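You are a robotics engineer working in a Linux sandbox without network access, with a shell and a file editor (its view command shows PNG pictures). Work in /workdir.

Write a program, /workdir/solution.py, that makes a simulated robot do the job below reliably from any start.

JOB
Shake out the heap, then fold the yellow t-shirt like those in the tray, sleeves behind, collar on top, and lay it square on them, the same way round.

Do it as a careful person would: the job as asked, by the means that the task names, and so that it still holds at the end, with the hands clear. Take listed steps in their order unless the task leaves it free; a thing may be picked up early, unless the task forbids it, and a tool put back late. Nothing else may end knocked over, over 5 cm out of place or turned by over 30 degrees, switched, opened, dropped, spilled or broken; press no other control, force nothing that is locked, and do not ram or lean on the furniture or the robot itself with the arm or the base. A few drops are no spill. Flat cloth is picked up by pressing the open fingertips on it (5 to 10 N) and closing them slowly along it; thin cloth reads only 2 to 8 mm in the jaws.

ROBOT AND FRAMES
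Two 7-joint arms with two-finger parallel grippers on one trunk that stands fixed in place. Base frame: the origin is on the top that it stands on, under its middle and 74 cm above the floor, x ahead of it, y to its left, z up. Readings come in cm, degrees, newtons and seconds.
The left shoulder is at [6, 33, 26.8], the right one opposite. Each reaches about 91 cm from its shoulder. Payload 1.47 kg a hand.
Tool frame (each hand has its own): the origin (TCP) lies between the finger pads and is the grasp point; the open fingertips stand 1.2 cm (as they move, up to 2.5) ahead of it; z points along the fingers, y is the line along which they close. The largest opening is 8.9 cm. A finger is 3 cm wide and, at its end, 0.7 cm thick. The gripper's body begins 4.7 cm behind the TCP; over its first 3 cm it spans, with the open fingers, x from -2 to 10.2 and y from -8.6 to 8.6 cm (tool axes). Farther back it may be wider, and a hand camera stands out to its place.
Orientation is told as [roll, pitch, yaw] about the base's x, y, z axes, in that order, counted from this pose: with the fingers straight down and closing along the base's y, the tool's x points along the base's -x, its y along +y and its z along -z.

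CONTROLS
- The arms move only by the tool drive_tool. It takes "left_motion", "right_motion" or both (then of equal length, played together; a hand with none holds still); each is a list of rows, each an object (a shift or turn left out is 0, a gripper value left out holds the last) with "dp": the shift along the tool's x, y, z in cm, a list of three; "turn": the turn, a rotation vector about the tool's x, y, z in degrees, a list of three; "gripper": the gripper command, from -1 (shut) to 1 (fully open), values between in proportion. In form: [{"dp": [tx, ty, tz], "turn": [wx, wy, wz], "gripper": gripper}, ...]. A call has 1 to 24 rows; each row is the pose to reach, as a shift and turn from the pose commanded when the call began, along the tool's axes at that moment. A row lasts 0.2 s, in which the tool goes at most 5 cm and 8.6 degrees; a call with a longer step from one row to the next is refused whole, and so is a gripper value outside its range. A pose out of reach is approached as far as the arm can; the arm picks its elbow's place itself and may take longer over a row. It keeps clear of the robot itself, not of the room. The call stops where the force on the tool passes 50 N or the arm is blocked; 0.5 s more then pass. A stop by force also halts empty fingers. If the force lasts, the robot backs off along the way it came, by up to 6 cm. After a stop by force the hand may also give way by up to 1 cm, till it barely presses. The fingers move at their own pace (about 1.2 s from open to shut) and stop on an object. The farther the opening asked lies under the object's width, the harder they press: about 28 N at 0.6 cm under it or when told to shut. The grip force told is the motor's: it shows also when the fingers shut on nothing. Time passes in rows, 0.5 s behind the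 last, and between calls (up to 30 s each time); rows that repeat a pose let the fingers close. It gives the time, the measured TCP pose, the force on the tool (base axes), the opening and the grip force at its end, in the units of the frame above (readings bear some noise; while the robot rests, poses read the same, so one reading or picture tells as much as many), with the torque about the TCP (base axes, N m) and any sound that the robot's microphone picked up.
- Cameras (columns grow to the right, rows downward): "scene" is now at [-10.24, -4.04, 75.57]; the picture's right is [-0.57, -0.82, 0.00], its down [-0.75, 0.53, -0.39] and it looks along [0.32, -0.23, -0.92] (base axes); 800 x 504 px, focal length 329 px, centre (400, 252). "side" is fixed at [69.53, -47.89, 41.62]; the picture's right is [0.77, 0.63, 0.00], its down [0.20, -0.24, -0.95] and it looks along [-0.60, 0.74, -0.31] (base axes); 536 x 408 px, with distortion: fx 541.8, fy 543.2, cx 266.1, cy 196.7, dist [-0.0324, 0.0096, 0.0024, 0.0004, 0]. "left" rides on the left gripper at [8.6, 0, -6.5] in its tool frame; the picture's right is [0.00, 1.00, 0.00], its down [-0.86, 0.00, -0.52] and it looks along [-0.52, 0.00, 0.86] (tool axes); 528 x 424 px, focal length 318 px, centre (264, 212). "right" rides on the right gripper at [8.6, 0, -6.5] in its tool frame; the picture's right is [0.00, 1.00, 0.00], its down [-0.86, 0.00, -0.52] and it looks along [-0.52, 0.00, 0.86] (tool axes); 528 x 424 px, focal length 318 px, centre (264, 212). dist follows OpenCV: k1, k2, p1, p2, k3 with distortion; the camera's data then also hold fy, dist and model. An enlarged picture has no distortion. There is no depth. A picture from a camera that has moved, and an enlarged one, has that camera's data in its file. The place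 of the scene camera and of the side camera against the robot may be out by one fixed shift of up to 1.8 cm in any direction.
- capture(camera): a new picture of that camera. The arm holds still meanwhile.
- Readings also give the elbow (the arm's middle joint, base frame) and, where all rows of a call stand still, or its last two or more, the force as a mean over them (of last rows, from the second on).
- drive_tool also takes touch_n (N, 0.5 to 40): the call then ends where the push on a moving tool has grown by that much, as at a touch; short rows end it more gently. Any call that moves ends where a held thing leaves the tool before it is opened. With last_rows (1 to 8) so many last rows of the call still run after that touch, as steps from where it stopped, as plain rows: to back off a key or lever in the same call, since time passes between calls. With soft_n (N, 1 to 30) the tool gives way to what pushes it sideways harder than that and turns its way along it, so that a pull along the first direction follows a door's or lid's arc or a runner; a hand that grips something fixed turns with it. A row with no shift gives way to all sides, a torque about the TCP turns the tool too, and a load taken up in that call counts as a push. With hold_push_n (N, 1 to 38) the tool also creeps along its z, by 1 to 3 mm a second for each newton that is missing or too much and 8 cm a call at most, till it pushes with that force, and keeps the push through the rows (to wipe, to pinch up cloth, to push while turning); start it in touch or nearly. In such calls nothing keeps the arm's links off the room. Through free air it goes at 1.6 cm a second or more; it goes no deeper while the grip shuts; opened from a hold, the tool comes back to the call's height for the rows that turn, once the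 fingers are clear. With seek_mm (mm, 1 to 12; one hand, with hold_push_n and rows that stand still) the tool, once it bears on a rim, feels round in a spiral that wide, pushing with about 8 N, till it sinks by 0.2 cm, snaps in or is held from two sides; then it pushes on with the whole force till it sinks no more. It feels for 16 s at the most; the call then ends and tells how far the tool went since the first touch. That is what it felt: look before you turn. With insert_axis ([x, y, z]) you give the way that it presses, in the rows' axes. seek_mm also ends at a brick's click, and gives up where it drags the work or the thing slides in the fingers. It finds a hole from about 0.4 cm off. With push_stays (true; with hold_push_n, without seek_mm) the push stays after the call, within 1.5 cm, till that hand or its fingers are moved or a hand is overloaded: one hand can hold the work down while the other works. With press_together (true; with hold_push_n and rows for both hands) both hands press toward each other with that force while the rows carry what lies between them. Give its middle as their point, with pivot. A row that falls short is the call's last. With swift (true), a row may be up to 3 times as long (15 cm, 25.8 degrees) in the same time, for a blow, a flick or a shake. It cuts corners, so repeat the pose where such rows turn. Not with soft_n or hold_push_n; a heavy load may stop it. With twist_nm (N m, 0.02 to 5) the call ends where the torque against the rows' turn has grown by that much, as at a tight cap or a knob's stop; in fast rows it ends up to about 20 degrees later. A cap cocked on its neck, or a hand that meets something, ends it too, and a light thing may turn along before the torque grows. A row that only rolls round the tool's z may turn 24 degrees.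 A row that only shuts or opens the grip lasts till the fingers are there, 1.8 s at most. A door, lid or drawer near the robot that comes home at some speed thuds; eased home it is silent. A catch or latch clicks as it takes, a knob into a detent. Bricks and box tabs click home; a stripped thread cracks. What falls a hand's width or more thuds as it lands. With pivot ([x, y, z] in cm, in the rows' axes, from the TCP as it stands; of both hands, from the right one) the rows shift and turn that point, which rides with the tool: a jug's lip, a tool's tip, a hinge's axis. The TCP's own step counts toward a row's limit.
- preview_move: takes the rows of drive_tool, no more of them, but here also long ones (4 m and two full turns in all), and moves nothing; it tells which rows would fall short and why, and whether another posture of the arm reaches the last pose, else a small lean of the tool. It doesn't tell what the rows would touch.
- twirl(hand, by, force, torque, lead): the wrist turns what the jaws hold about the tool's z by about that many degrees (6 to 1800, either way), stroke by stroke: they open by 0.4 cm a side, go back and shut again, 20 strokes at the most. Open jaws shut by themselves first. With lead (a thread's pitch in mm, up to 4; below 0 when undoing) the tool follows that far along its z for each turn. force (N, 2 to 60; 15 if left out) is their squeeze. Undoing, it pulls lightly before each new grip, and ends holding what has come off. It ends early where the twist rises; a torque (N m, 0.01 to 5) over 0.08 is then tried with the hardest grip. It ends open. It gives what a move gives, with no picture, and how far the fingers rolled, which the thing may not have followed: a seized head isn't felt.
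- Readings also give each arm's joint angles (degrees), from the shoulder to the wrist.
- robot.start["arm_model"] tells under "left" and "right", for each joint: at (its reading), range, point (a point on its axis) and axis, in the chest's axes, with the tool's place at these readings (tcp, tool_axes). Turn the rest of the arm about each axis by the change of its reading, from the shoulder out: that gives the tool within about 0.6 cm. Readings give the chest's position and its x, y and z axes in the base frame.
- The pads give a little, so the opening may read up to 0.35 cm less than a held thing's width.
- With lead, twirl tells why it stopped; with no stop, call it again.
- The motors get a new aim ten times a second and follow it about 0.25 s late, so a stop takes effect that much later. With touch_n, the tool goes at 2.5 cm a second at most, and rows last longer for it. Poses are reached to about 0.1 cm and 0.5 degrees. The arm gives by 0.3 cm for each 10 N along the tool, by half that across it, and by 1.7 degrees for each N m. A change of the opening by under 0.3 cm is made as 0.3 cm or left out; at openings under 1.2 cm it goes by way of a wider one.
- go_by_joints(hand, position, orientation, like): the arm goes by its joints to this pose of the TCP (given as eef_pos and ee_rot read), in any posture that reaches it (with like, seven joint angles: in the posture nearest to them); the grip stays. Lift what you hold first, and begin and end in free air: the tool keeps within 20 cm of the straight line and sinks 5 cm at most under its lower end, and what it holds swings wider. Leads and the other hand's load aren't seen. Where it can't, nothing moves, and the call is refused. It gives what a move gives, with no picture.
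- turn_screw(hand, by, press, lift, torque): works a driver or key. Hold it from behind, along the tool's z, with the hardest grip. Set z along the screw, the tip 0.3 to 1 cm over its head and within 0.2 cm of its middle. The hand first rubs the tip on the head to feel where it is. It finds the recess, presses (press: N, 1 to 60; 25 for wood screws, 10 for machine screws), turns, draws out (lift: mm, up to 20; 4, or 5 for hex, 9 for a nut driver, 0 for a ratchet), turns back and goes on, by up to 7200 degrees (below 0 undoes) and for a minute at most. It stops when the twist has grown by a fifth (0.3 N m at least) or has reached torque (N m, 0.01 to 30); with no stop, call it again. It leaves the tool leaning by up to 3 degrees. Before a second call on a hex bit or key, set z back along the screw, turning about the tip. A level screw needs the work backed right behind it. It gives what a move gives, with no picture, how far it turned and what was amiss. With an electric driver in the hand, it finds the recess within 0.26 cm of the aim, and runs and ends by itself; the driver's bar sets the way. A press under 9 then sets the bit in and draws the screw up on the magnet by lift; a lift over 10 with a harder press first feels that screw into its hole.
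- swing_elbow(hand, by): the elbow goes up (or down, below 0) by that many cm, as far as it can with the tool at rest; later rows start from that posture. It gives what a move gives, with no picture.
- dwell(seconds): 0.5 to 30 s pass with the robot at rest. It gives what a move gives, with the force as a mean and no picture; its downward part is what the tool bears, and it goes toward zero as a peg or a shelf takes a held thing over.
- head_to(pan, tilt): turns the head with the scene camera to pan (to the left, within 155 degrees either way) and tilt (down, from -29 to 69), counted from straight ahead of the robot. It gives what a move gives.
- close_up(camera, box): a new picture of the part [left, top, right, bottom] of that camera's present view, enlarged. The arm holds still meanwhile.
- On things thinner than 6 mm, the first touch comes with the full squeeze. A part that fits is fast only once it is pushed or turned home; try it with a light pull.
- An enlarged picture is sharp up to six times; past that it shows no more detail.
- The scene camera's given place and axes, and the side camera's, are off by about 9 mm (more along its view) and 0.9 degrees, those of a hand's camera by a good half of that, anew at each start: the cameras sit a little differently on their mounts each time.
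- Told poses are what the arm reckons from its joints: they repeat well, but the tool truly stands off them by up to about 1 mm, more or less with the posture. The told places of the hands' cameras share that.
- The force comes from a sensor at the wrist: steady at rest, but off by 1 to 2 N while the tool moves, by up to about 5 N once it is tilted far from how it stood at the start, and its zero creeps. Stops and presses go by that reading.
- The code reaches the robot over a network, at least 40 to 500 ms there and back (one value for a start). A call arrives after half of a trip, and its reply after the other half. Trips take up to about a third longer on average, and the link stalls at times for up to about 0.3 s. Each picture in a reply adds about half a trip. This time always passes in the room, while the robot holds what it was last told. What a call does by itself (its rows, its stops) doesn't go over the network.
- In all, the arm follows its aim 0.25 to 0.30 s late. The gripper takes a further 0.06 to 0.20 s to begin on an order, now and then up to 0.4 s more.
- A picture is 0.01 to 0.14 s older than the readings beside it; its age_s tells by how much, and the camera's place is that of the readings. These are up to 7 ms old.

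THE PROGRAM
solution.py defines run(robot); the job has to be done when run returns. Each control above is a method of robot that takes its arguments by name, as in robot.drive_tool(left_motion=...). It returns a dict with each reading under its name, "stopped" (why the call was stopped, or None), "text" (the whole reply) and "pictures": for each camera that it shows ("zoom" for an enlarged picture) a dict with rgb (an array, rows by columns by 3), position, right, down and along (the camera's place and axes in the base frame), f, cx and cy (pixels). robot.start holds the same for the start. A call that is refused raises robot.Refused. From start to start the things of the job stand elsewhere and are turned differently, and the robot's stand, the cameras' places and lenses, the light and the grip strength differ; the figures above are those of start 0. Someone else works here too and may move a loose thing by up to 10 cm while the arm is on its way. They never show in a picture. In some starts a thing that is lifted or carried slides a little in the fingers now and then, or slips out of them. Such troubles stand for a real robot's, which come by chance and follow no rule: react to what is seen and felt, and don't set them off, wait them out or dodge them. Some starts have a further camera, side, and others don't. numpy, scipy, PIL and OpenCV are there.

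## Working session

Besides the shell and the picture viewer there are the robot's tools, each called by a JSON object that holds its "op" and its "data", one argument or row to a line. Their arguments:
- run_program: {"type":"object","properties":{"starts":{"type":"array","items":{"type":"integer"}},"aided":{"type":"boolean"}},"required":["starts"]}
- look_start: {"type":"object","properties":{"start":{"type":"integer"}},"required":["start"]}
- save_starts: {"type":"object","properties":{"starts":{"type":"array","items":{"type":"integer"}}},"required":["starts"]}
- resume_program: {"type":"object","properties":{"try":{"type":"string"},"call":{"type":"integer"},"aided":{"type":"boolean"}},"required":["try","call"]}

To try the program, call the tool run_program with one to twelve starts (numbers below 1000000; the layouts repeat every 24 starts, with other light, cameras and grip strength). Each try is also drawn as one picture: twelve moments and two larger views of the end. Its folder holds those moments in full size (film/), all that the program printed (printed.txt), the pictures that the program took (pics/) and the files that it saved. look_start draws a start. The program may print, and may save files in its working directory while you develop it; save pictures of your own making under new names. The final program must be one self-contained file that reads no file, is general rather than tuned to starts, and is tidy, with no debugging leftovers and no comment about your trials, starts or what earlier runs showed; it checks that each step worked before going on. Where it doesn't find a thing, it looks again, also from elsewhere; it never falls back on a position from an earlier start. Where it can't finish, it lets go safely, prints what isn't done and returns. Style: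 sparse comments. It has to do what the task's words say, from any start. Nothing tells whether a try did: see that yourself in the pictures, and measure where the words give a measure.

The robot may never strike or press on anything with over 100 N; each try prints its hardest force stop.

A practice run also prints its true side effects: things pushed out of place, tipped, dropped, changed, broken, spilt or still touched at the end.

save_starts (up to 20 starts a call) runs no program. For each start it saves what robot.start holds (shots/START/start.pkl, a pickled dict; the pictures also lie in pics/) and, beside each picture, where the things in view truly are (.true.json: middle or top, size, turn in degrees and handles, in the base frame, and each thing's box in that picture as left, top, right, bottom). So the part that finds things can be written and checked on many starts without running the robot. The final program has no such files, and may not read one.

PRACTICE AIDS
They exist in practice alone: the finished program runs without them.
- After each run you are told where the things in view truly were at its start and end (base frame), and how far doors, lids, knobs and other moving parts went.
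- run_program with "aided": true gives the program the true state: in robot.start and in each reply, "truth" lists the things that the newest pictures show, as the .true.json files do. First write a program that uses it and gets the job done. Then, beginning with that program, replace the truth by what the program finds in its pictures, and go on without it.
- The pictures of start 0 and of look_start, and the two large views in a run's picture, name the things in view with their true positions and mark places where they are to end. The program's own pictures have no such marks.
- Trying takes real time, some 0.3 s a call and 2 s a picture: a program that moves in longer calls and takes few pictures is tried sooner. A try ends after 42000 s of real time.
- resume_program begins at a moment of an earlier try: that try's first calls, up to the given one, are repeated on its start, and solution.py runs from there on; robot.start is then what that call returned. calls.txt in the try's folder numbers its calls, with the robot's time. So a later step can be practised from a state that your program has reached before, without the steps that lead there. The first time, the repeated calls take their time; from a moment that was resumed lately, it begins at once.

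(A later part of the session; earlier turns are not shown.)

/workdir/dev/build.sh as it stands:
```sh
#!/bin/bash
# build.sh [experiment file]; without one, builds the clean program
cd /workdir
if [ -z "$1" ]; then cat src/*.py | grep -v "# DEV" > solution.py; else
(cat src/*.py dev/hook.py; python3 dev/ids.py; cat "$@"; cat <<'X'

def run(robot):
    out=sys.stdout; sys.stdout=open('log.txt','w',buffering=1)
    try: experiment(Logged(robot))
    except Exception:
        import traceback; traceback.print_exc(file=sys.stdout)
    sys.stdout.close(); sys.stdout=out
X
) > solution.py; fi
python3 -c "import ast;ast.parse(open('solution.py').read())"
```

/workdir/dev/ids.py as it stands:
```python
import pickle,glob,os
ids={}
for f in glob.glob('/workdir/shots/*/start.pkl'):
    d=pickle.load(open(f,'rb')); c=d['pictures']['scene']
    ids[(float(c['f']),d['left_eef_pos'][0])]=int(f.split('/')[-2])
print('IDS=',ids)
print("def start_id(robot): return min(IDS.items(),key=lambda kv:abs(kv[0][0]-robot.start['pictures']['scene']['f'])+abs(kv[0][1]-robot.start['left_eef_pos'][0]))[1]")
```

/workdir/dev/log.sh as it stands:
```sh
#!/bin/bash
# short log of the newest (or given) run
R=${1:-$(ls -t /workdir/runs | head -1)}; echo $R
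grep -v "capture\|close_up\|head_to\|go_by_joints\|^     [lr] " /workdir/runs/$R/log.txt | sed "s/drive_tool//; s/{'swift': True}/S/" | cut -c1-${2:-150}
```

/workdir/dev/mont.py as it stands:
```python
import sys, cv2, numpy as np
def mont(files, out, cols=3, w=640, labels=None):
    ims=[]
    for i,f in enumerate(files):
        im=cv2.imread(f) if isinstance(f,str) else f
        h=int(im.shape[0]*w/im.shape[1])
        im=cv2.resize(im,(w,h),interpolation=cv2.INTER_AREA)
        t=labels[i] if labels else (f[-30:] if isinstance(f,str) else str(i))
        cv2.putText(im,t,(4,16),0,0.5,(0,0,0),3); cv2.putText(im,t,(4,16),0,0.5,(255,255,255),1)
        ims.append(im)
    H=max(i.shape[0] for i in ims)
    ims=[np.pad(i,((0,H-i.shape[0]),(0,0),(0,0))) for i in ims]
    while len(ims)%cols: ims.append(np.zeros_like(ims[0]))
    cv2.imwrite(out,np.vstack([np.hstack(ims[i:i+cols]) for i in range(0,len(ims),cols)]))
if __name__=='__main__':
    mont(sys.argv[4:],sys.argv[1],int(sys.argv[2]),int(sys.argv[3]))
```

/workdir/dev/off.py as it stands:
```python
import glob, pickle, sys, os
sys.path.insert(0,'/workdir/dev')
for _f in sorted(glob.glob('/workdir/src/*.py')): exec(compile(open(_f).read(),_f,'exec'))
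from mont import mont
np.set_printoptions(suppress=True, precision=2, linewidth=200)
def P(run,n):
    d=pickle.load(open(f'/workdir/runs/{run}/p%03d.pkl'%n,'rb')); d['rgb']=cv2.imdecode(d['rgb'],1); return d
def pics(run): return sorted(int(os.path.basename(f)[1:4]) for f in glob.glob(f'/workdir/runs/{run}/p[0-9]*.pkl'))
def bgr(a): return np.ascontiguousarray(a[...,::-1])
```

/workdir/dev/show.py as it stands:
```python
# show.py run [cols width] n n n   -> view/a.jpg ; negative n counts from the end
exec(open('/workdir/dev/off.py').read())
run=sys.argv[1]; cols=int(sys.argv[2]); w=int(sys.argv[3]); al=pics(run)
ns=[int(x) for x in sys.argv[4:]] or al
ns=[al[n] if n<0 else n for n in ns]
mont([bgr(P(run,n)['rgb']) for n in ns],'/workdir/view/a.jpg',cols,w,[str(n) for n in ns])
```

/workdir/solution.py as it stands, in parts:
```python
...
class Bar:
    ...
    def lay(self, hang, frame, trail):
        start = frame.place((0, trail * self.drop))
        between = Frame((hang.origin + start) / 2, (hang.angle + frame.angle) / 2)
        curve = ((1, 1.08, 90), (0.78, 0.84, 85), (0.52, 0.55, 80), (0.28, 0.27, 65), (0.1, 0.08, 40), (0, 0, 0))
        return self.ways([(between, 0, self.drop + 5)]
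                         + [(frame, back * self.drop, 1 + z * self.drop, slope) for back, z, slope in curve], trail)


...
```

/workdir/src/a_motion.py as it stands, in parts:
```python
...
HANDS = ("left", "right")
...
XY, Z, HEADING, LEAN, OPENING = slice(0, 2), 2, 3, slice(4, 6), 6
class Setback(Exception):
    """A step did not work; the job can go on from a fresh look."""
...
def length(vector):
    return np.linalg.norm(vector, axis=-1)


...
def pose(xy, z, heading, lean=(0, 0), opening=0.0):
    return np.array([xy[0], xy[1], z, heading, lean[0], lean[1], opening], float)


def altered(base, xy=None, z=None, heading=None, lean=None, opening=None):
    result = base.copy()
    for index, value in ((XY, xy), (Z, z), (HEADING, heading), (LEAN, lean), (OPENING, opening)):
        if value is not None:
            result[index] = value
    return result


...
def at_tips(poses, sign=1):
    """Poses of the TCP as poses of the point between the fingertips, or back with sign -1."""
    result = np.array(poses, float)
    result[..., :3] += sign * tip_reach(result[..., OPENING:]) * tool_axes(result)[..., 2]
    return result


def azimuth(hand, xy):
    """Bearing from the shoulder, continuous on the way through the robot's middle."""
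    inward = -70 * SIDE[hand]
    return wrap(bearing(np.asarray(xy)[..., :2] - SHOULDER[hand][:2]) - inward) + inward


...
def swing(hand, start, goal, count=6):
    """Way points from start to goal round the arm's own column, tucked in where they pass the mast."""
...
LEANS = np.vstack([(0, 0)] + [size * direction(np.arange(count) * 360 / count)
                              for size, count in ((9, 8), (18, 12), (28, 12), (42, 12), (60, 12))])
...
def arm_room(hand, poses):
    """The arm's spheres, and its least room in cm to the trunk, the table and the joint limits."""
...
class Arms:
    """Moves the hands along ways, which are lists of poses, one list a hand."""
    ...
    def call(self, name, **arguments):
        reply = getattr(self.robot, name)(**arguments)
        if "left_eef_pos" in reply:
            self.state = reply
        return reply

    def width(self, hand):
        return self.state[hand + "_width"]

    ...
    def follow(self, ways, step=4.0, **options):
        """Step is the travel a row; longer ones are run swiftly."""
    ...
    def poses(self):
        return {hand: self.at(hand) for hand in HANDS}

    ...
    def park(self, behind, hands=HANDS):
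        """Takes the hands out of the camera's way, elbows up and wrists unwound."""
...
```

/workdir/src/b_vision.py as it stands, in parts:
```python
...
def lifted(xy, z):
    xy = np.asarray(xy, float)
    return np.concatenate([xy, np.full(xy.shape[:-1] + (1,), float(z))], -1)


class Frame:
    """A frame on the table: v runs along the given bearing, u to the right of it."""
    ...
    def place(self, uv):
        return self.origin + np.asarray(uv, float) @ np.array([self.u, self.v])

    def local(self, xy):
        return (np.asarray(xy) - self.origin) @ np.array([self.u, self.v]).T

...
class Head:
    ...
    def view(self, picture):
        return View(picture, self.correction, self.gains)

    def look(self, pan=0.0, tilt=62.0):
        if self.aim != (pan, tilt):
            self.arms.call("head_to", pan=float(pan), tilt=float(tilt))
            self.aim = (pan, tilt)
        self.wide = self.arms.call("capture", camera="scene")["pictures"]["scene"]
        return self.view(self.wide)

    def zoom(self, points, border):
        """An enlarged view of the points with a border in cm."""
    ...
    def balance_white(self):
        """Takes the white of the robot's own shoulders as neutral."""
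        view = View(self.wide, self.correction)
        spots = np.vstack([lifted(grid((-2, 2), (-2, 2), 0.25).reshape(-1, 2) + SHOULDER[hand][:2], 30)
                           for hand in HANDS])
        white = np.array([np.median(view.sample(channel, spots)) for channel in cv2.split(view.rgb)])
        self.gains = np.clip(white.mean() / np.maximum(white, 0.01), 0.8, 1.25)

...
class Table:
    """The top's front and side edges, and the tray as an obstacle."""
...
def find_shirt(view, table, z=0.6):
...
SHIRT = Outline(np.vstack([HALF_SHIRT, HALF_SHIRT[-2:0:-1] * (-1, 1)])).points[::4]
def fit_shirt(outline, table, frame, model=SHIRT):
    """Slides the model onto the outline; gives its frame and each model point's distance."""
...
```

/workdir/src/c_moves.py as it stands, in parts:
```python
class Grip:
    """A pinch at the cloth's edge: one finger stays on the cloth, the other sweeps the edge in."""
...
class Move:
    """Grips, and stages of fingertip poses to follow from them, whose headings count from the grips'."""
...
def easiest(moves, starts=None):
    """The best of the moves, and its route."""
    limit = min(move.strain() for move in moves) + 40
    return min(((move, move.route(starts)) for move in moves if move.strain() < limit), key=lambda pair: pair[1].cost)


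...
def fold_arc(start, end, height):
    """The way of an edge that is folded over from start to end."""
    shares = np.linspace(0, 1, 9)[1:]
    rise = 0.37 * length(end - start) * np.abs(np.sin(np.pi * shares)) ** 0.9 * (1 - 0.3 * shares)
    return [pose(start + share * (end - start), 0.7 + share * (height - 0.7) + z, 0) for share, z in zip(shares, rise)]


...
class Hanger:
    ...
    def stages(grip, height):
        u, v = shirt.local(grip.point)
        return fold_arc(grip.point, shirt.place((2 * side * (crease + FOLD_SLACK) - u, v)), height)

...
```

View /workdir/view/a.jpg

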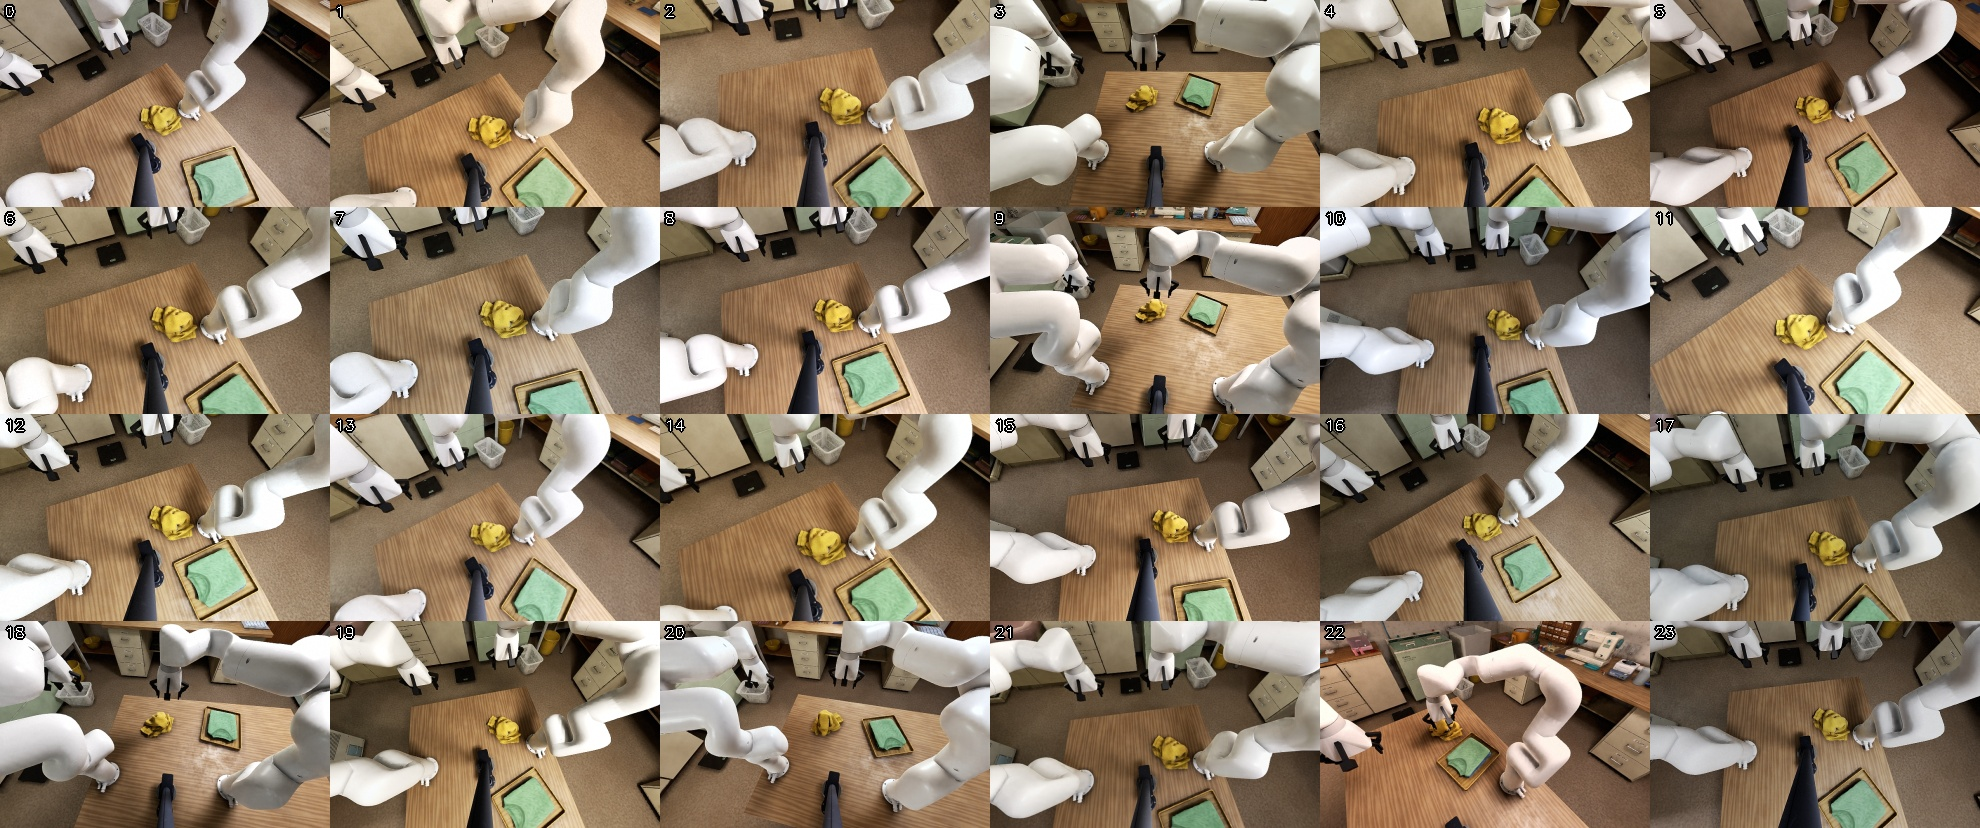

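```bash
cd /workdir && nproc && cat > dev/lay.py <<'E'
class Obj: pass
PILES={0:(-31.3,-19.6,72),1:(-21.8,-21.2,98),2:(-23.7,-20.1,114),3:(45.3,-28.7,156),4:(-23,-20,110),5:(-25,-21.7,96),6:(-27,-24,100),7:(-29,-22,85),8:(-19.6,-19.8,94),9:(54.1,-27.3,155),10:(-26.5,-21.2,92),11:(-22,-22.2,92),12:(-15.1,-22.8,96),13:(-26.6,-18.1,111),14:(-17,-25,89),15:(-27,-22.7,80),16:(-22.1,-21.6,81),17:(-22,-21,105),18:(42.3,-31.8,170),19:(-24.3,-14.8,110),20:(40.1,-29.8,201),21:(-20,-19,105),22:(31.4,-22.1,104),23:(-27.4,-17.4,116)}
def layout(n):
    x,y,a=PILES[n]; p=Obj(); p.frame=Frame((x,y),a); p.size=np.array([18.9,22.9]); p.top=4.7
    T=Table.__new__(Table); T.frame=Frame((0,0),0); T.pile=p
    T.front,T.left,T.right={3:(67,41,110),18:(67,41,110),20:(67,41,110),9:(77,40.5,110),22:(90,38,48),0:(41,44,42),16:(41,44,42),19:(51,44,42)}.get(n,(46,44,42))
    return T
E
cat > /tmp/a.py <<'E'
exec(open('/workdir/dev/off.py').read()); exec(open('/workdir/dev/lay.py').read())
import time
# reach map at table level
for hand in HANDS:
    print(hand)
    ys=np.arange(45,-46,-5)
    print('     '+''.join('%4d'%y for y in ys))
    for x in np.arange(20,-81,-5):
        row=''
        for y in ys:
            t=pose((x,y),.7,azimuth(hand,(x,y)))
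            o=np.repeat(t[None],len(LEANS),0); o[:,LEAN]=LEANS; r=arm_room(hand,at_tips(o,-1))[1]
            ok=r>=2
            row+='%4d'%round(length(LEANS[ok]).min()) if ok.any() else '   .'
        print('%4d '%x+row)
E
python3 /tmp/a.py
```

```text
2
left
       45  40  35  30  25  20  15  10   5   0  -5 -10 -15 -20 -25 -30 -35 -40 -45
  20    9  18  18  18  18   9   0   0   0   0   0   0   0   0   0   9  18  28  42
  15   18  28   .   .  28  18   9   0   0   0   0   0   0   9  18   .   .   .   .
  10   28   .   .   .   .  18   9   0  18  28   9   0   0  28   .   .   .   .   .
   5   28   .   .   .   .  28  28  28   .   .   .   9   9   .   .   .   .   .   .
   0    .   .   .   .  28  18  28  28   .   .   .  18  42   .   .   .   .   .   .
  -5    .  42  28  28  18  18   9  18   .   .   .   .   .  42   .   .   .   .   .
 -10    .  28  18  18   9   9   0   9   .   .   .   .   .   .   .   .   .   .   .
 -15   42  18  18   9   0   0   0   0  18  18  18  28  42   .   .   .   .   .   .
 -20   42  18   9   0   0   0   0   0   0   0   0   9  18  28  42   .   .   .   .
 -25    .  28   9   0   0   0   0   0   0   0   0   0   9  18  28  42  42   .   .
 -30    .  28   9   0   0   0   0   0   0   0   0   0   0   9   9  18  42   .   .
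 -35   42  28   9   0   0   0   0   0   0   0   0   0   0   0   9  18  28   .   .
 -40   42  28  18   0   0   0   0   0   0   0   0   0   0   9   9  28  42   .   .
 -45   42  28  18   0   0   0   0   0   0   0   0   0   0   9  18  28   .   .   .
 -50   42  28  18   0   0   0   0   0   0   0   0   9   9  18  28   .   .   .   .
 -55   42  28  18   9   0   0   0   0   0   0   9  18  18  28  42   .   .   .   .
 -60   42  28  18   9   0   0   0   0   9   9  18  28  42   .   .   .   .   .   .
 -65   42  28  18   9   9   9   9  18  18  28  28   .   .   .   .   .   .   .   .
 -70   42  42  28  18  18  18  28  28  28  42   .   .   .   .   .   .   .   .   .
 -75    .   .  42  42  28  42  42  42   .   .   .   .   .   .   .   .   .   .   .
 -80    .   .   .   .   .   .   .   .   .   .   .   .   .   .   .   .   .   .   .
right
       45  40  35  30  25  20  15  10   5   0  -5 -10 -15 -20 -25 -30 -35 -40 -45
  20   42  28  18   9   0   0   0   0   0   0   0   0   0   9  18  18  18  18   9
  15    .   .   .   .  18   9   0   0   0   0   0   0   9  18  28   .   .  28  18
  10    .   .   .   .   .  28   0   0   9  28  18   0   9  18   .   .   .   .  28
   5    .   .   .   .   .   .   9   9   .   .   .  28  28  28   .   .   .   .  28
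   0    .   .   .   .   .   .  42  18   .   .   .  28  28  18  28   .   .   .   .
  -5    .   .   .   .   .  42   .   .   .   .   .  18   9  18  18  28  28  42   .
 -10    .   .   .   .   .   .   .   .   .   .   .   9   0   9   9  18  18  28   .
 -15    .   .   .   .   .   .  42  28  18  18  18   0   0   0   0   9  18  18  42
 -20    .   .   .   .  42  28  18   9   0   0   0   0   0   0   0   0   9  18  42
 -25    .   .  42  42  28  18   9   0   0   0   0   0   0   0   0   0   9  28   .
 -30    .   .  42  18   9   9   0   0   0   0   0   0   0   0   0   0   9  28   .
 -35    .   .  28  18   9   0   0   0   0   0   0   0   0   0   0   0   9  28  42
 -40    .   .  42  28   9   9   0   0   0   0   0   0   0   0   0   0  18  28  42
 -45    .   .   .  28  18   9   0   0   0   0   0   0   0   0   0   0  18  28  42
 -50    .   .   .   .  28  18   9   9   0   0   0   0   0   0   0   0  18  28  42
 -55    .   .   .   .  42  28  18  18   9   0   0   0   0   0   0   9  18  28  42
 -60    .   .   .   .   .   .  42  28  18   9   9   0   0   0   0   9  18  28  42
 -65    .   .   .   .   .   .   .   .  28  28  18  18   9   9   9   9  18  28  42
 -70    .   .   .   .   .   .   .   .   .  42  28  28  28  18  18  18  28  42  42
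 -75    .   .   .   .   .   .   .   .   .   .   .  42  42  42  28  42  42   .   .
 -80    .   .   .   .   .   .   .   .   .   .   .   .   .   .   .   .   .   .   .
```

```bash
cd /workdir
cat >> src/c_moves.py <<'E'

class Handler:
    """Takes hold of cloth, moves it and lets it go."""

    def __init__(self, arms):
        self.arms = arms

    def holds(self, hand):
        return self.arms.opening[hand] < 1 and self.arms.width(hand) > 0.1

    def check(self, hands):
        if not all(self.holds(hand) for hand in hands):
            raise Setback("the cloth is not in the fingers")

    def take(self, moves):
        """Pinches the cloth for the easiest of the moves; gives its grips and the ways of its stages."""
        move, route = easiest(moves, self.arms.poses())
        print("take margin", route.margin)  # DEV
        if route.margin < 0:
            raise Setback("the cloth is out of reach")
        self.arms.follow(route.stages[0], 8.0)
        closing = {}
        for hand, grip in move.grips.items():
            at = self.arms.at(hand)
            shut = at_tips(altered(at_tips(at), xy=grip.point, opening=0), -1)
            closing[hand] = [at + share * (altered(shut, z=at[Z]) - at) for share in np.r_[0, np.linspace(0, 1, 7)]]
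        self.arms.follow(closing, hold_push_n=6)
        self.check(move.grips)
        return move.grips, route.stages[1:]

    def carry(self, ways, step=4.0, **options):
        self.arms.follow(ways, step, **options)
        self.check(ways)

    def ways(self, tips):
        """Ways for fingertip poses whose headings count from the present ones."""
        route = self.arms.route({hand: [altered(tip, heading=tip[HEADING] + self.arms.at(hand)[HEADING]) for tip in way]
                                 for hand, way in tips.items()})
        print("route margin", route.margin)  # DEV
        return route.stages[0]

    def release(self, wipes):
        """Opens the fingers and strokes the pinched edge out along the given shifts."""
        tips = {}
        for hand, wipe in wipes.items():
            tip, opening = self.arms.tip(hand), self.arms.width(hand) + 1.9
            tips[hand] = [pose(tip[XY] + far * np.asarray(wipe), tip[Z] + up, 0, opening=opening)
                          for far, up in ((0, 0.3), (0, 0.6), (0.6, 1), (1, 3.3), (1, 11))]
        self.arms.follow(self.ways(tips))

E
cat > dev/prim.py <<'E'
CAL9=[-0.291, 0.653, 0.377, -0.071, -0.108, 0.199, 0.189, 0.071, -0.124]
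def setup(robot,cal):
    a=Arms(robot); H=Head(a); globals()['FIX']=lambda:(H.correction,H.gains)
    a.park(False); H.look(); H.balance_white(); H.correction=np.array(cal)
    T=Table(H.view(H.wide)); T.front=77; return a,H,T,Handler(a)
def see(a,H,T,park=HANDS,z=.6):
    a.park(False,park); o=find_shirt(H.look(),T); v=H.zoom(lifted(o.points,0),4); return find_shirt(v,T,z)
def body(cut):
    P=np.array(SHIRT); P=P[(np.abs(P[:,0])<12.5)|(P[:,1]<24)]
    P[:,0]=np.clip(P[:,0],*cut); return P
E
cat > dev/e9.py <<'E'
def rear(robot):
    a=Arms(robot); H=Head(a); globals()['FIX']=lambda:(H.correction,H.gains)
    a.park(False); H.look(); H.balance_white(); H.look(155,69); H.look(-155,69); H.look(90,69)
    a.park(True); H.look(155,69); H.look(110,69)
    for tips in ({'left':(-17,26,6),'right':(-17,-2,8)},{'left':(-46,33,5),'right':(-46,-9,8)},{'left':(-48,40,5),'right':(-46,12,5)},{'left':(-52,19,5),'right':(-52,5,5)},{'left':(-58,26,45),'right':(-58,-2,45)},{'left':(-30,26,52),'right':(-30,-2,52)},{'left':(-40,10,30),'right':(-40,-5,30)},{'left':(-31,-12,30),'right':(-17,-14,30)},{'left':(-30,-29,10),'right':(-15,-29,10)}):
        r=a.route({h:swing(h,a.tip(h),pose(t,t[2],azimuth(h,t))) for h,t in tips.items()}); print(tips,'margin',r.margin,[w[-1] for w in r.stages[0].values()])
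        if r.margin<0: continue
        try: a.follow(r.stages[0],6)
        except Setback as e: print(e)
        H.look(155,69)
    a.park(True); H.look(155,69)
def experiment(robot):
    if robot.start['t']<1: return rear(robot)
    a,H,T,K=setup(robot,CAL9); o=see(a,H,T); F=Frame((35,30),-90); cut=[-30,30]
    F,d=fit_shirt(o,T,F,body(cut)); print('fit',F.origin,F.angle,d.mean(),d.max())
    for part in('cuff','hem'):
      for s in(-1,1):
        L=F.local(o.points); n=s*F.u
        if part=='cuff':
            L=L[L[:,1]>24]; c=L[np.argmax(L@(s,0))]; g=Grip(F.place(c+((0,1.5) if s<0 else (-.3,-1.5))),n)
        else:
            L=L[np.abs(L[:,1]-3)<.5]; c=L[np.argmax(L@(s,0))]; g=Grip(F.place(c),n)
        u,v=F.local(g.point); print(part,s,u,v)
        if part=='hem': u=s*13.4
        _,st=K.take([Move({h:g},{h:fold_arc(g.point,F.place((s*20-u,v)),1.9 if s<0 or part=='hem' else 3)}) for h in HANDS])
        K.carry(st[0]); K.release({h:-4*n for h in st[0]}); o=see(a,H,T)
    a.call('dwell',seconds=.5)
E
dev/build.sh dev/prim.py dev/e9.py
```

```text
(no output)
```

{"op": "run_program", "data": {
  "starts": [1],
  "aided": true
}}

```text
start 1: the program ran to its end; ended at 70 s after 37 calls; force stops 0; side effects: none; picture: runs/021_start1/film.png
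truly, at the start (base frame, cm): yellow t-shirt middle [14.1, -15.7, 3.2], its own corners (two of the hem, then the upper outer ends) [[14.5, -23.6, 0.1], [13.6, -16.4, 0.1], [23.9, -10.8, 0.1], [6.4, -21.2, 0.1]], the middle of its top edge [16.3, -7.3, 0.5], 20% lying open
truly, at the end (base frame, cm): yellow t-shirt middle [14.1, -15.7, 3.2], its own corners (two of the hem, then the upper outer ends) [[14.5, -23.6, 0.1], [13.6, -16.4, 0.1], [23.9, -10.8, 0.1], [6.4, -21.2, 0.1]], the middle of its top edge [16.3, -7.3, 0.5], 20% lying open; folded green t-shirt middle [-21.3, -22.2, 3.6], turned 9.0 degrees; folded blue t-shirt middle [-22.2, -22.2, 1.5], turned 6.0 degrees; clothes tray middle [-21.5, -22.5, 1.3], turned -82.0 degrees
```

{"op": "resume_program", "data": {
  "try": "runs/010_start9",
  "call": 37,
  "aided": true
}}

```text
start 9: the program ran to its end; ended at 154 s after 34 calls; force stops 0; side effects: none; picture: runs/022_start9/film.png
truly, at the start (base frame, cm): yellow t-shirt middle [50.7, 9.1, 3.2], its own corners (two of the hem, then the upper outer ends) [[58.6, 9.5, 0.1], [51.4, 8.6, 0.1], [45.8, 18.9, 0.1], [56.2, 1.4, 0.1]], the middle of its top edge [42.3, 11.3, 0.5], 20% lying open; folded green t-shirt middle [54.1, -27.3, 3.6], turned 65.0 degrees
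truly, at the end (base frame, cm): yellow t-shirt middle [34.8, 8.2, 0.7], its own corners (two of the hem, then the upper outer ends) [[30.2, 30.8, 1.7], [40.6, 28.6, 3.8], [38.2, -0.9, 1.2], [31.4, 0.4, 3.2]], the middle of its top edge [34.3, -11.6, 0.5], 58% lying open; folded green t-shirt middle [54.1, -27.3, 3.6], turned 65.0 degrees; folded blue t-shirt middle [54.3, -28.2, 1.5], turned 63.0 degrees; clothes tray middle [54.2, -27.7, 1.3], turned -26.0 degrees
```

```bash
cd /workdir; grep -v "capture\|head_to" runs/021_start1/log.txt | sed 's/array//g; s/  */ /g' | cut -c1-230; python3 dev/show.py 021_start1 4 480; cp view/a.jpg view/b.jpg; dev/log.sh 022_start9 100 | grep -v "  T "; python3 dev/show.py 022_start9 3 620 -9 -7 -5 -3 -1
```

```text
#1 drive_tool [12] {'swift': True} T8 t 3.3 
 l [29.95, 50.03, 23.94] [-0.1, 0.0, -144.6] [0.2, 0.1, -0.3] 2.99 0.1 [-23 -37 -10 147 -6 70 6]
 r [29.96, -50.01, 23.97] [0.1, -0.3, 144.5] [0.0, -0.3, -0.2] 2.99 0.0 [-12 -38 -19 146 -12 71 12]
 T [[[14.5, -23.6, 0.1], [13.6, -16.4, 0.1], [23.9, -10.8, 0.1], [6.4, -21.2, 0.1]], [16.3, -7.3, 0.5], 0.2, 11.1]
#10 drive_tool [12] {'swift': True} T49 t 22.6 
 l [-19.9, 26.87, 34.09] [-0.1, -0.1, 13.2] [0.0, 0.2, 0.0] 2.99 0.1 [ 78 -74 38 128 41 115 -56]
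 r [-19.98, -26.91, 33.86] [-0.1, -0.3, -12.8] [0.1, 0.1, -0.5] 2.99 0.1 [ 88 -68 38 130 37 109 -50]
#11 go_by_joints [] {'hand': 'left'} T56 t 25.3 
 l [-19.97, 26.92, 34.0] [-0.1, 0.0, 13.0] [0.1, 0.4, -0.1] 2.99 0.1 [162 -42 3 134 2 88 -3]
#12 go_by_joints [] {'hand': 'right'} T63 t 28.5 
 r [-19.96, -26.94, 34.03] [0.0, 0.2, -12.9] [0.2, 0.1, -0.1] 2.99 0.0 [162 -42 3 134 2 88 -3]
{'left': (-17, 26, 6), 'right': (-17, -2, 8)} margin 3.574295997619629 [([ -17. , 26. , 8.4, -163.1, 0. , 0. , 0. ]), ([-17. , -2. , 10.4, 126.6, 0. , 0. , 0. ])]
#17 drive_tool [8] {'swift': True} T86 t 37.1 
 l [-17.02, 26.17, 8.42] [0.1, -0.1, 17.0] [0.1, 0.3, 0.0] 0.0 20.0 [153 -34 13 173 11 41 -7]
 r [-16.82, -2.05, 10.37] [0.1, -0.2, -53.5] [0.0, 0.1, -0.2] 0.0 20.6 [ 92 -5 35 144 4 40 -4]
{'left': (-46, 33, 5), 'right': (-46, -9, 8)} margin 3.6199235334761872 [([ -46. , 32.3, 7.3, -180. , -0. , -18. , 0. ]), ([-46. , -9. , 10.4, 155.2, 0. , 0. , 0. ])]
#20 drive_tool [6] {'swift': True} T100 t 42.2 
 l [-45.9, 32.27, 7.25] [18.0, 0.0, -0.1] [0.0, 0.0, 0.2] 0.0 20.4 [152 25 23 115 12 45 -16]
 r [-46.01, -8.99, 10.43] [0.0, 0.1, -24.8] [-0.1, 0.2, -0.2] 0.0 20.5 [121 34 41 100 -27 55 17]
{'left': (-48, 40, 5), 'right': (-46, 12, 5)} margin 3.0206496185796916 [([ -48. , 38.9, 7.1, -187.4, -0. , -28. , 0. ]), ([-46. , 12. , 7.4, 139.1, 0. , 0. , 0. ])]
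#22 drive_tool [6] {'swift': True} T109 t 45.3 
 l [-48.01, 38.87, 7.23] [27.9, 3.3, -6.7] [0.2, 0.0, 0.3] 0.0 20.0 [152 31 28 110 20 46 -25]
 r [-45.91, 12.06, 7.42] [0.1, -0.3, -40.8] [0.1, 0.3, -0.4] 0.0 19.9 [137 55 4 60 -3 66 1]
{'left': (-52, 19, 5), 'right': (-52, 5, 5)} margin 3.1944360733032227 [([ -52. , 19.4, 7.4, -166.4, 0. , 9. , 0. ]), ([-52. , 4.6, 7.4, 146.8, -0. , -9. , 0. ])]
#24 drive_tool [7] {'swift': True} T117 t 48.0 
 l [-51.99, 19.36, 7.41] [-8.7, 2.5, 13.5] [0.2, 0.2, 0.0] 0.0 20.3 [160 33 11 98 -20 48 16]
 r [-52.11, 4.59, 7.48] [7.6, 5.4, -32.9] [0.1, 0.1, -0.2] 0.0 20.3 [148 50 2 70 -11 56 9]
{'left': (-58, 26, 45), 'right': (-58, -2, 45)} margin 3.435221036088606 [([ -56.9, 26. , 47.1, -173.8, 28. , 0. , 0. ]), ([-56.6, -2.8, 46.8, 154.2, 36.4, -21. , 0. ])]
#26 drive_tool [12] {'swift': True} T129 t 51.8 
 l [-56.95, 26.03, 47.11] [3.0, 27.5, 7.1] [0.3, 0.0, 0.2] 0.0 20.0 [150 15 28 70 -6 69 3]
 r [-56.7, -2.71, 46.8] [3.4, 41.7, -24.5] [0.0, -0.4, 0.0] 0.0 20.0 [147 16 10 76 -8 47 5]
{'left': (-30, 26, 52), 'right': (-30, -2, 52)} margin 3.763524204719495 [([ -30. , 26. , 54.4, -169. , 0. , 0. , 0. ]), ([-30. , -2.7, 54.3, 139.3, -0. , -18. , 0. ])]
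#28 drive_tool [6] {'swift': True} T140 t 54.9 
 l [-30.12, 25.99, 54.37] [0.1, 0.2, 10.9] [0.2, 0.2, 0.0] 0.0 20.3 [147 -6 19 69 2 117 -2]
 r [-30.01, -2.94, 54.31] [14.2, 11.8, -39.3] [0.2, -0.1, -0.5] 0.0 20.0 [139 2 11 65 -17 103 5]
{'left': (-40, 10, 30), 'right': (-40, -5, 30)} margin 4.421505928039551 [([ -40. , 10.7, 32.3, -153.4, 0. , 18. , 0. ]), ([-40. , -5. , 32.4, 148.7, 0. , 0. , 0. ])]
#30 drive_tool [6] {'swift': True} T148 t 57.3 
 l [-40.0, 10.77, 32.35] [-15.8, 7.6, 25.3] [-0.1, 0.0, 0.5] 0.0 20.8 [140 1 21 103 -18 71 13]
 r [-40.06, -5.05, 32.46] [-0.1, 0.0, -31.7] [-0.2, 0.5, 0.2] 0.0 19.9 [135 12 16 86 -3 82 3]
{'left': (-31, -12, 30), 'right': (-17, -14, 30)} margin 4.3877458572387695 [([ -32.1, -10.2, 31.2, -129.4, -30. , 52. , 0. ]), ([-17. , -14. , 32.4, 140.4, 0. , 0. , 0. ])]
#32 drive_tool [9] {'swift': True} T159 t 61.0 
 l [-31.94, -10.12, 31.22] [-58.7, 18.0, 40.6] [-0.1, 0.1, -0.1] 0.0 20.9 [143 16 11 99 -65 82 45]
 r [-16.94, -13.88, 32.39] [0.0, -0.2, -39.4] [0.0, -0.1, -0.3] 0.0 19.8 [133 -36 5 132 3 83 -4]
{'left': (-30, -29, 10), 'right': (-15, -29, 10)} margin 3.1030282974243164 [([ -31.1, -27.2, 11.2, -120.1, -30. , 52. , 0. ]), ([-15. , -29. , 12.4, 169.2, 0. , 0. , 0. ])]
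#34 drive_tool [6] {'swift': True} T171 t 64.7 
 l [-31.07, -27.08, 11.27] [-56.2, 25.5, 46.1] [-0.3, 0.3, -0.2] 0.0 20.4 [141 49 -8 79 -67 58 58]
 r [-15.04, -28.92, 12.54] [-0.1, 0.3, -10.8] [0.1, -0.1, -0.4] 0.0 20.2 [155 -52 17 173 16 58 -12]
#36 drive_tool [12] {'swift': True} T183 t 69.5 
 l [-20.01, 26.97, 33.93] [-0.2, 0.1, 13.3] [-0.1, 0.0, 0.3] 2.99 0.1 [154 -42 9 134 6 88 -7]
 r [-19.99, -27.11, 33.91] [0.0, -0.1, -12.9] [-0.1, -0.1, -0.4] 3.1 0.0 [148 -43 12 134 8 89 -10]
022_start9
fit [35.3 30.3] -91.61031326309575 0.40599299689939516 1.3570085399783927
cuff -1 -19.214272708018022 31.456040801025726
take margin 5.683862977006105
#5  [15] S T34 t 94.8  
#6  [8] {'hold_push_n': 6} T78 t 97.2  
#7  [9] {} T119 t 99.9  
route margin 5.000323509092278
#8  [6] {} T138 t 101.9  
#9  [10] S T143 t 104.7  
cuff 1 18.838988670154976 30.5356376424399
take margin 1.4793381690979004
#12  [15] S T164 t 109.6  
#13  [8] {'hold_push_n': 6} T203 t 112.0  
#14  [11] {} T253 t 115.1  
route margin 7.654799883119661
#15  [6] {} T281 t 117.1  
#16  [12] S T289 t 120.5  
hem -1 -10.78372115646144 2.5838450042680603
take margin 5.637428129271595
#19  [9] S T307 t 124.1  
#20  [8] {'hold_push_n': 6} T352 t 126.6  
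#21  [8] {} T418 t 129.1  
route margin 5.7796247845645174
#22  [6] {} T460 t 131.1  
#23  [6] S T470 t 133.7  
hem 1 8.256272359790316 2.687480965801162
take margin 3.5577011108398438
#27  [18] S T496 t 140.6  
#28  [8] {'hold_push_n': 6} T544 t 143.3  
#29  [8] {} T595 t 145.7  
route margin 4.501881337669509
#30  [6] {} T627 t 147.8  
#31  [13] S T634 t 151.5  
#34 dwell [] {'seconds': 0.5} T640 t 153.7  
```

View /workdir/view/b.jpg

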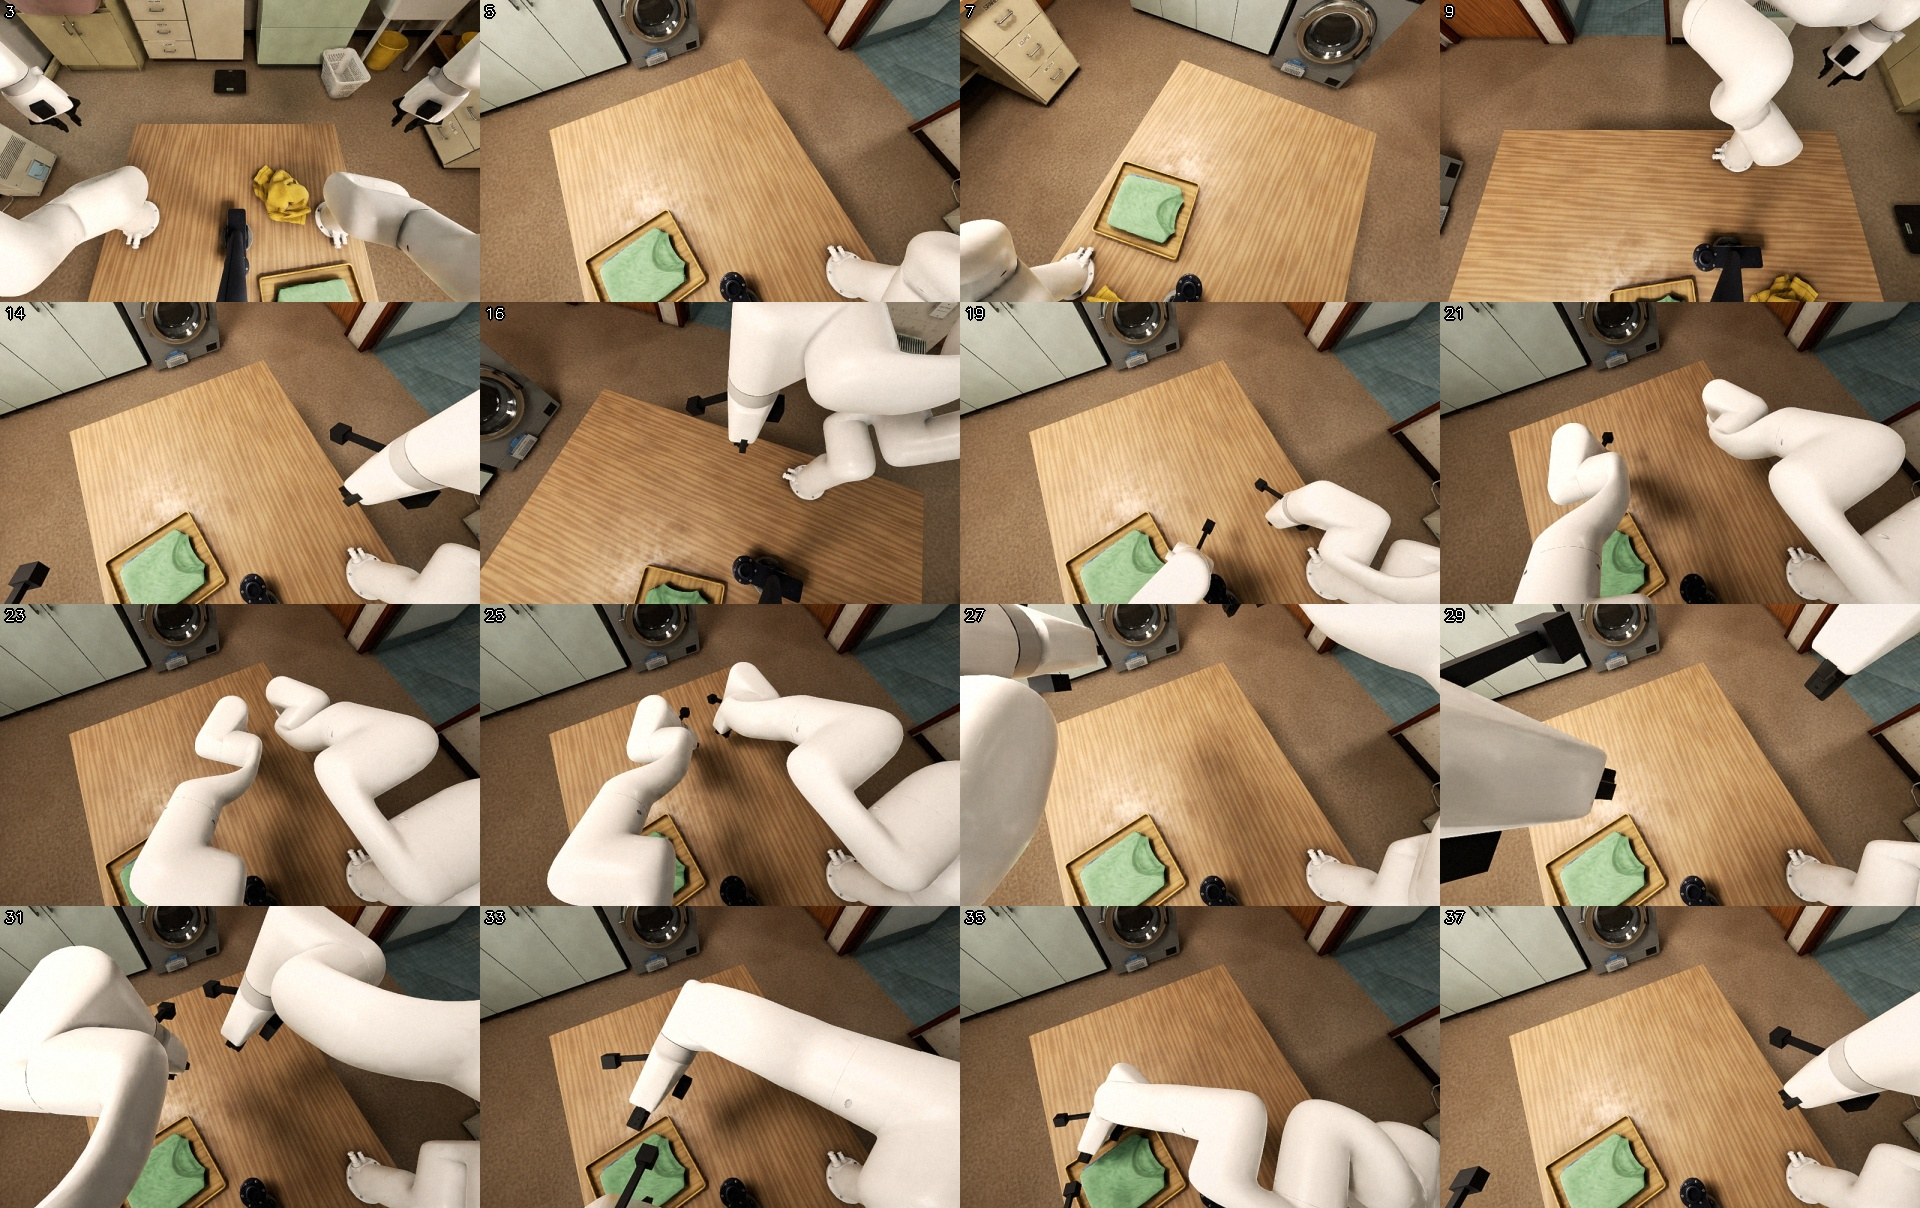

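View /workdir/view/a.jpg

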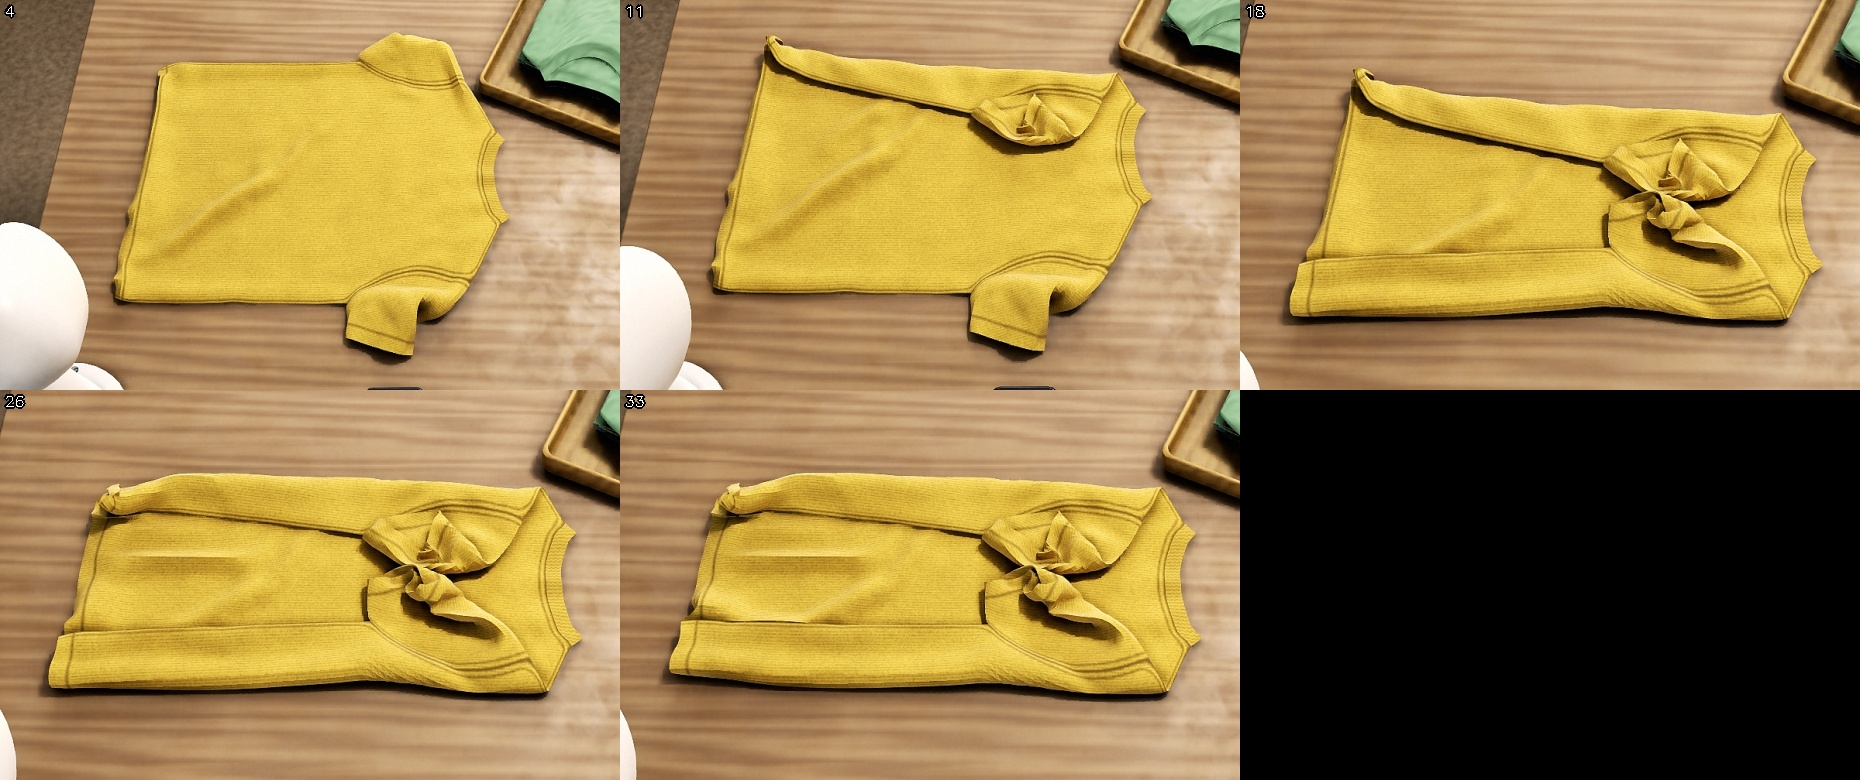

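```bash
cd /workdir
cat > dev/e10.py <<'E'
def experiment(robot):
    a,H,T,K=setup(robot,CAL9); o=see(a,H,T); F=Frame((35,30),-90); cut=[-30,30]
    F,d=fit_shirt(o,T,F,body(cut)); print('fit',F.origin,F.angle,d.mean(),d.max())
    S={'left':1,'right':-1}
    G={h:Grip(F.place((s*15.7,3.5)),s*F.u,1.8) for h,s in S.items()}
    _,st=K.take([Move(G,{h:fold_arc(G[h].point,F.place((s*5.6,3.5)),1.9) for h,s in S.items()})])
    K.carry(st[0]); K.release({h:-3*s*F.u for h,s in S.items()}); o=see(a,H,T)
    G={}
    for h,s in S.items():
        L=F.local(o.points); L=L[np.abs(L[:,1]-(28 if s>0 else 31))<.3]; c=L[np.argmax(L@(s,0))]; G[h]=Grip(F.place(c),s*F.u,1.8); print(c)
    _,st=K.take([Move(G,{h:[pose(F.place((s*19.3,30)),1.5,0)] for h,s in S.items()})])
    K.carry(st[0]); H.look(); H.zoom(lifted(o.points,0),4)
    for h,s in S.items():
        K.carry(K.ways({h:fold_arc(a.tip(h)[XY],F.place((s*1.2,30)),2.2)})); K.release({h:-3*s*F.u}); a.park(False,[h])
    o=see(a,H,T)
    a.call('dwell',seconds=.5)
E
dev/build.sh dev/prim.py dev/e10.py
```

```text
(no output)
```

{"op": "resume_program", "data": {
  "try": "runs/010_start9",
  "call": 37,
  "aided": true
}}

```text
start 9: the program ran to its end; ended at 141 s after 26 calls; force stops 0; side effects: none; picture: runs/023_start9/film.png
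truly, at the start (base frame, cm): yellow t-shirt middle [50.7, 9.1, 3.2], its own corners (two of the hem, then the upper outer ends) [[58.6, 9.5, 0.1], [51.4, 8.6, 0.1], [45.8, 18.9, 0.1], [56.2, 1.4, 0.1]], the middle of its top edge [42.3, 11.3, 0.5], 20% lying open; folded green t-shirt middle [54.1, -27.3, 3.6], turned 65.0 degrees
truly, at the end (base frame, cm): yellow t-shirt middle [34.5, 8.6, 0.7], its own corners (two of the hem, then the upper outer ends) [[27.8, 29.9, 2.2], [41.4, 30.0, 3.0], [37.7, 1.5, 1.2], [33.9, -1.4, 0.8]], the middle of its top edge [34.8, -11.2, 0.4], 61% lying open; folded green t-shirt middle [54.1, -27.3, 3.6], turned 65.0 degrees; folded blue t-shirt middle [54.3, -28.2, 1.5], turned 63.0 degrees; clothes tray middle [54.2, -27.7, 1.3], turned -26.0 degrees
```

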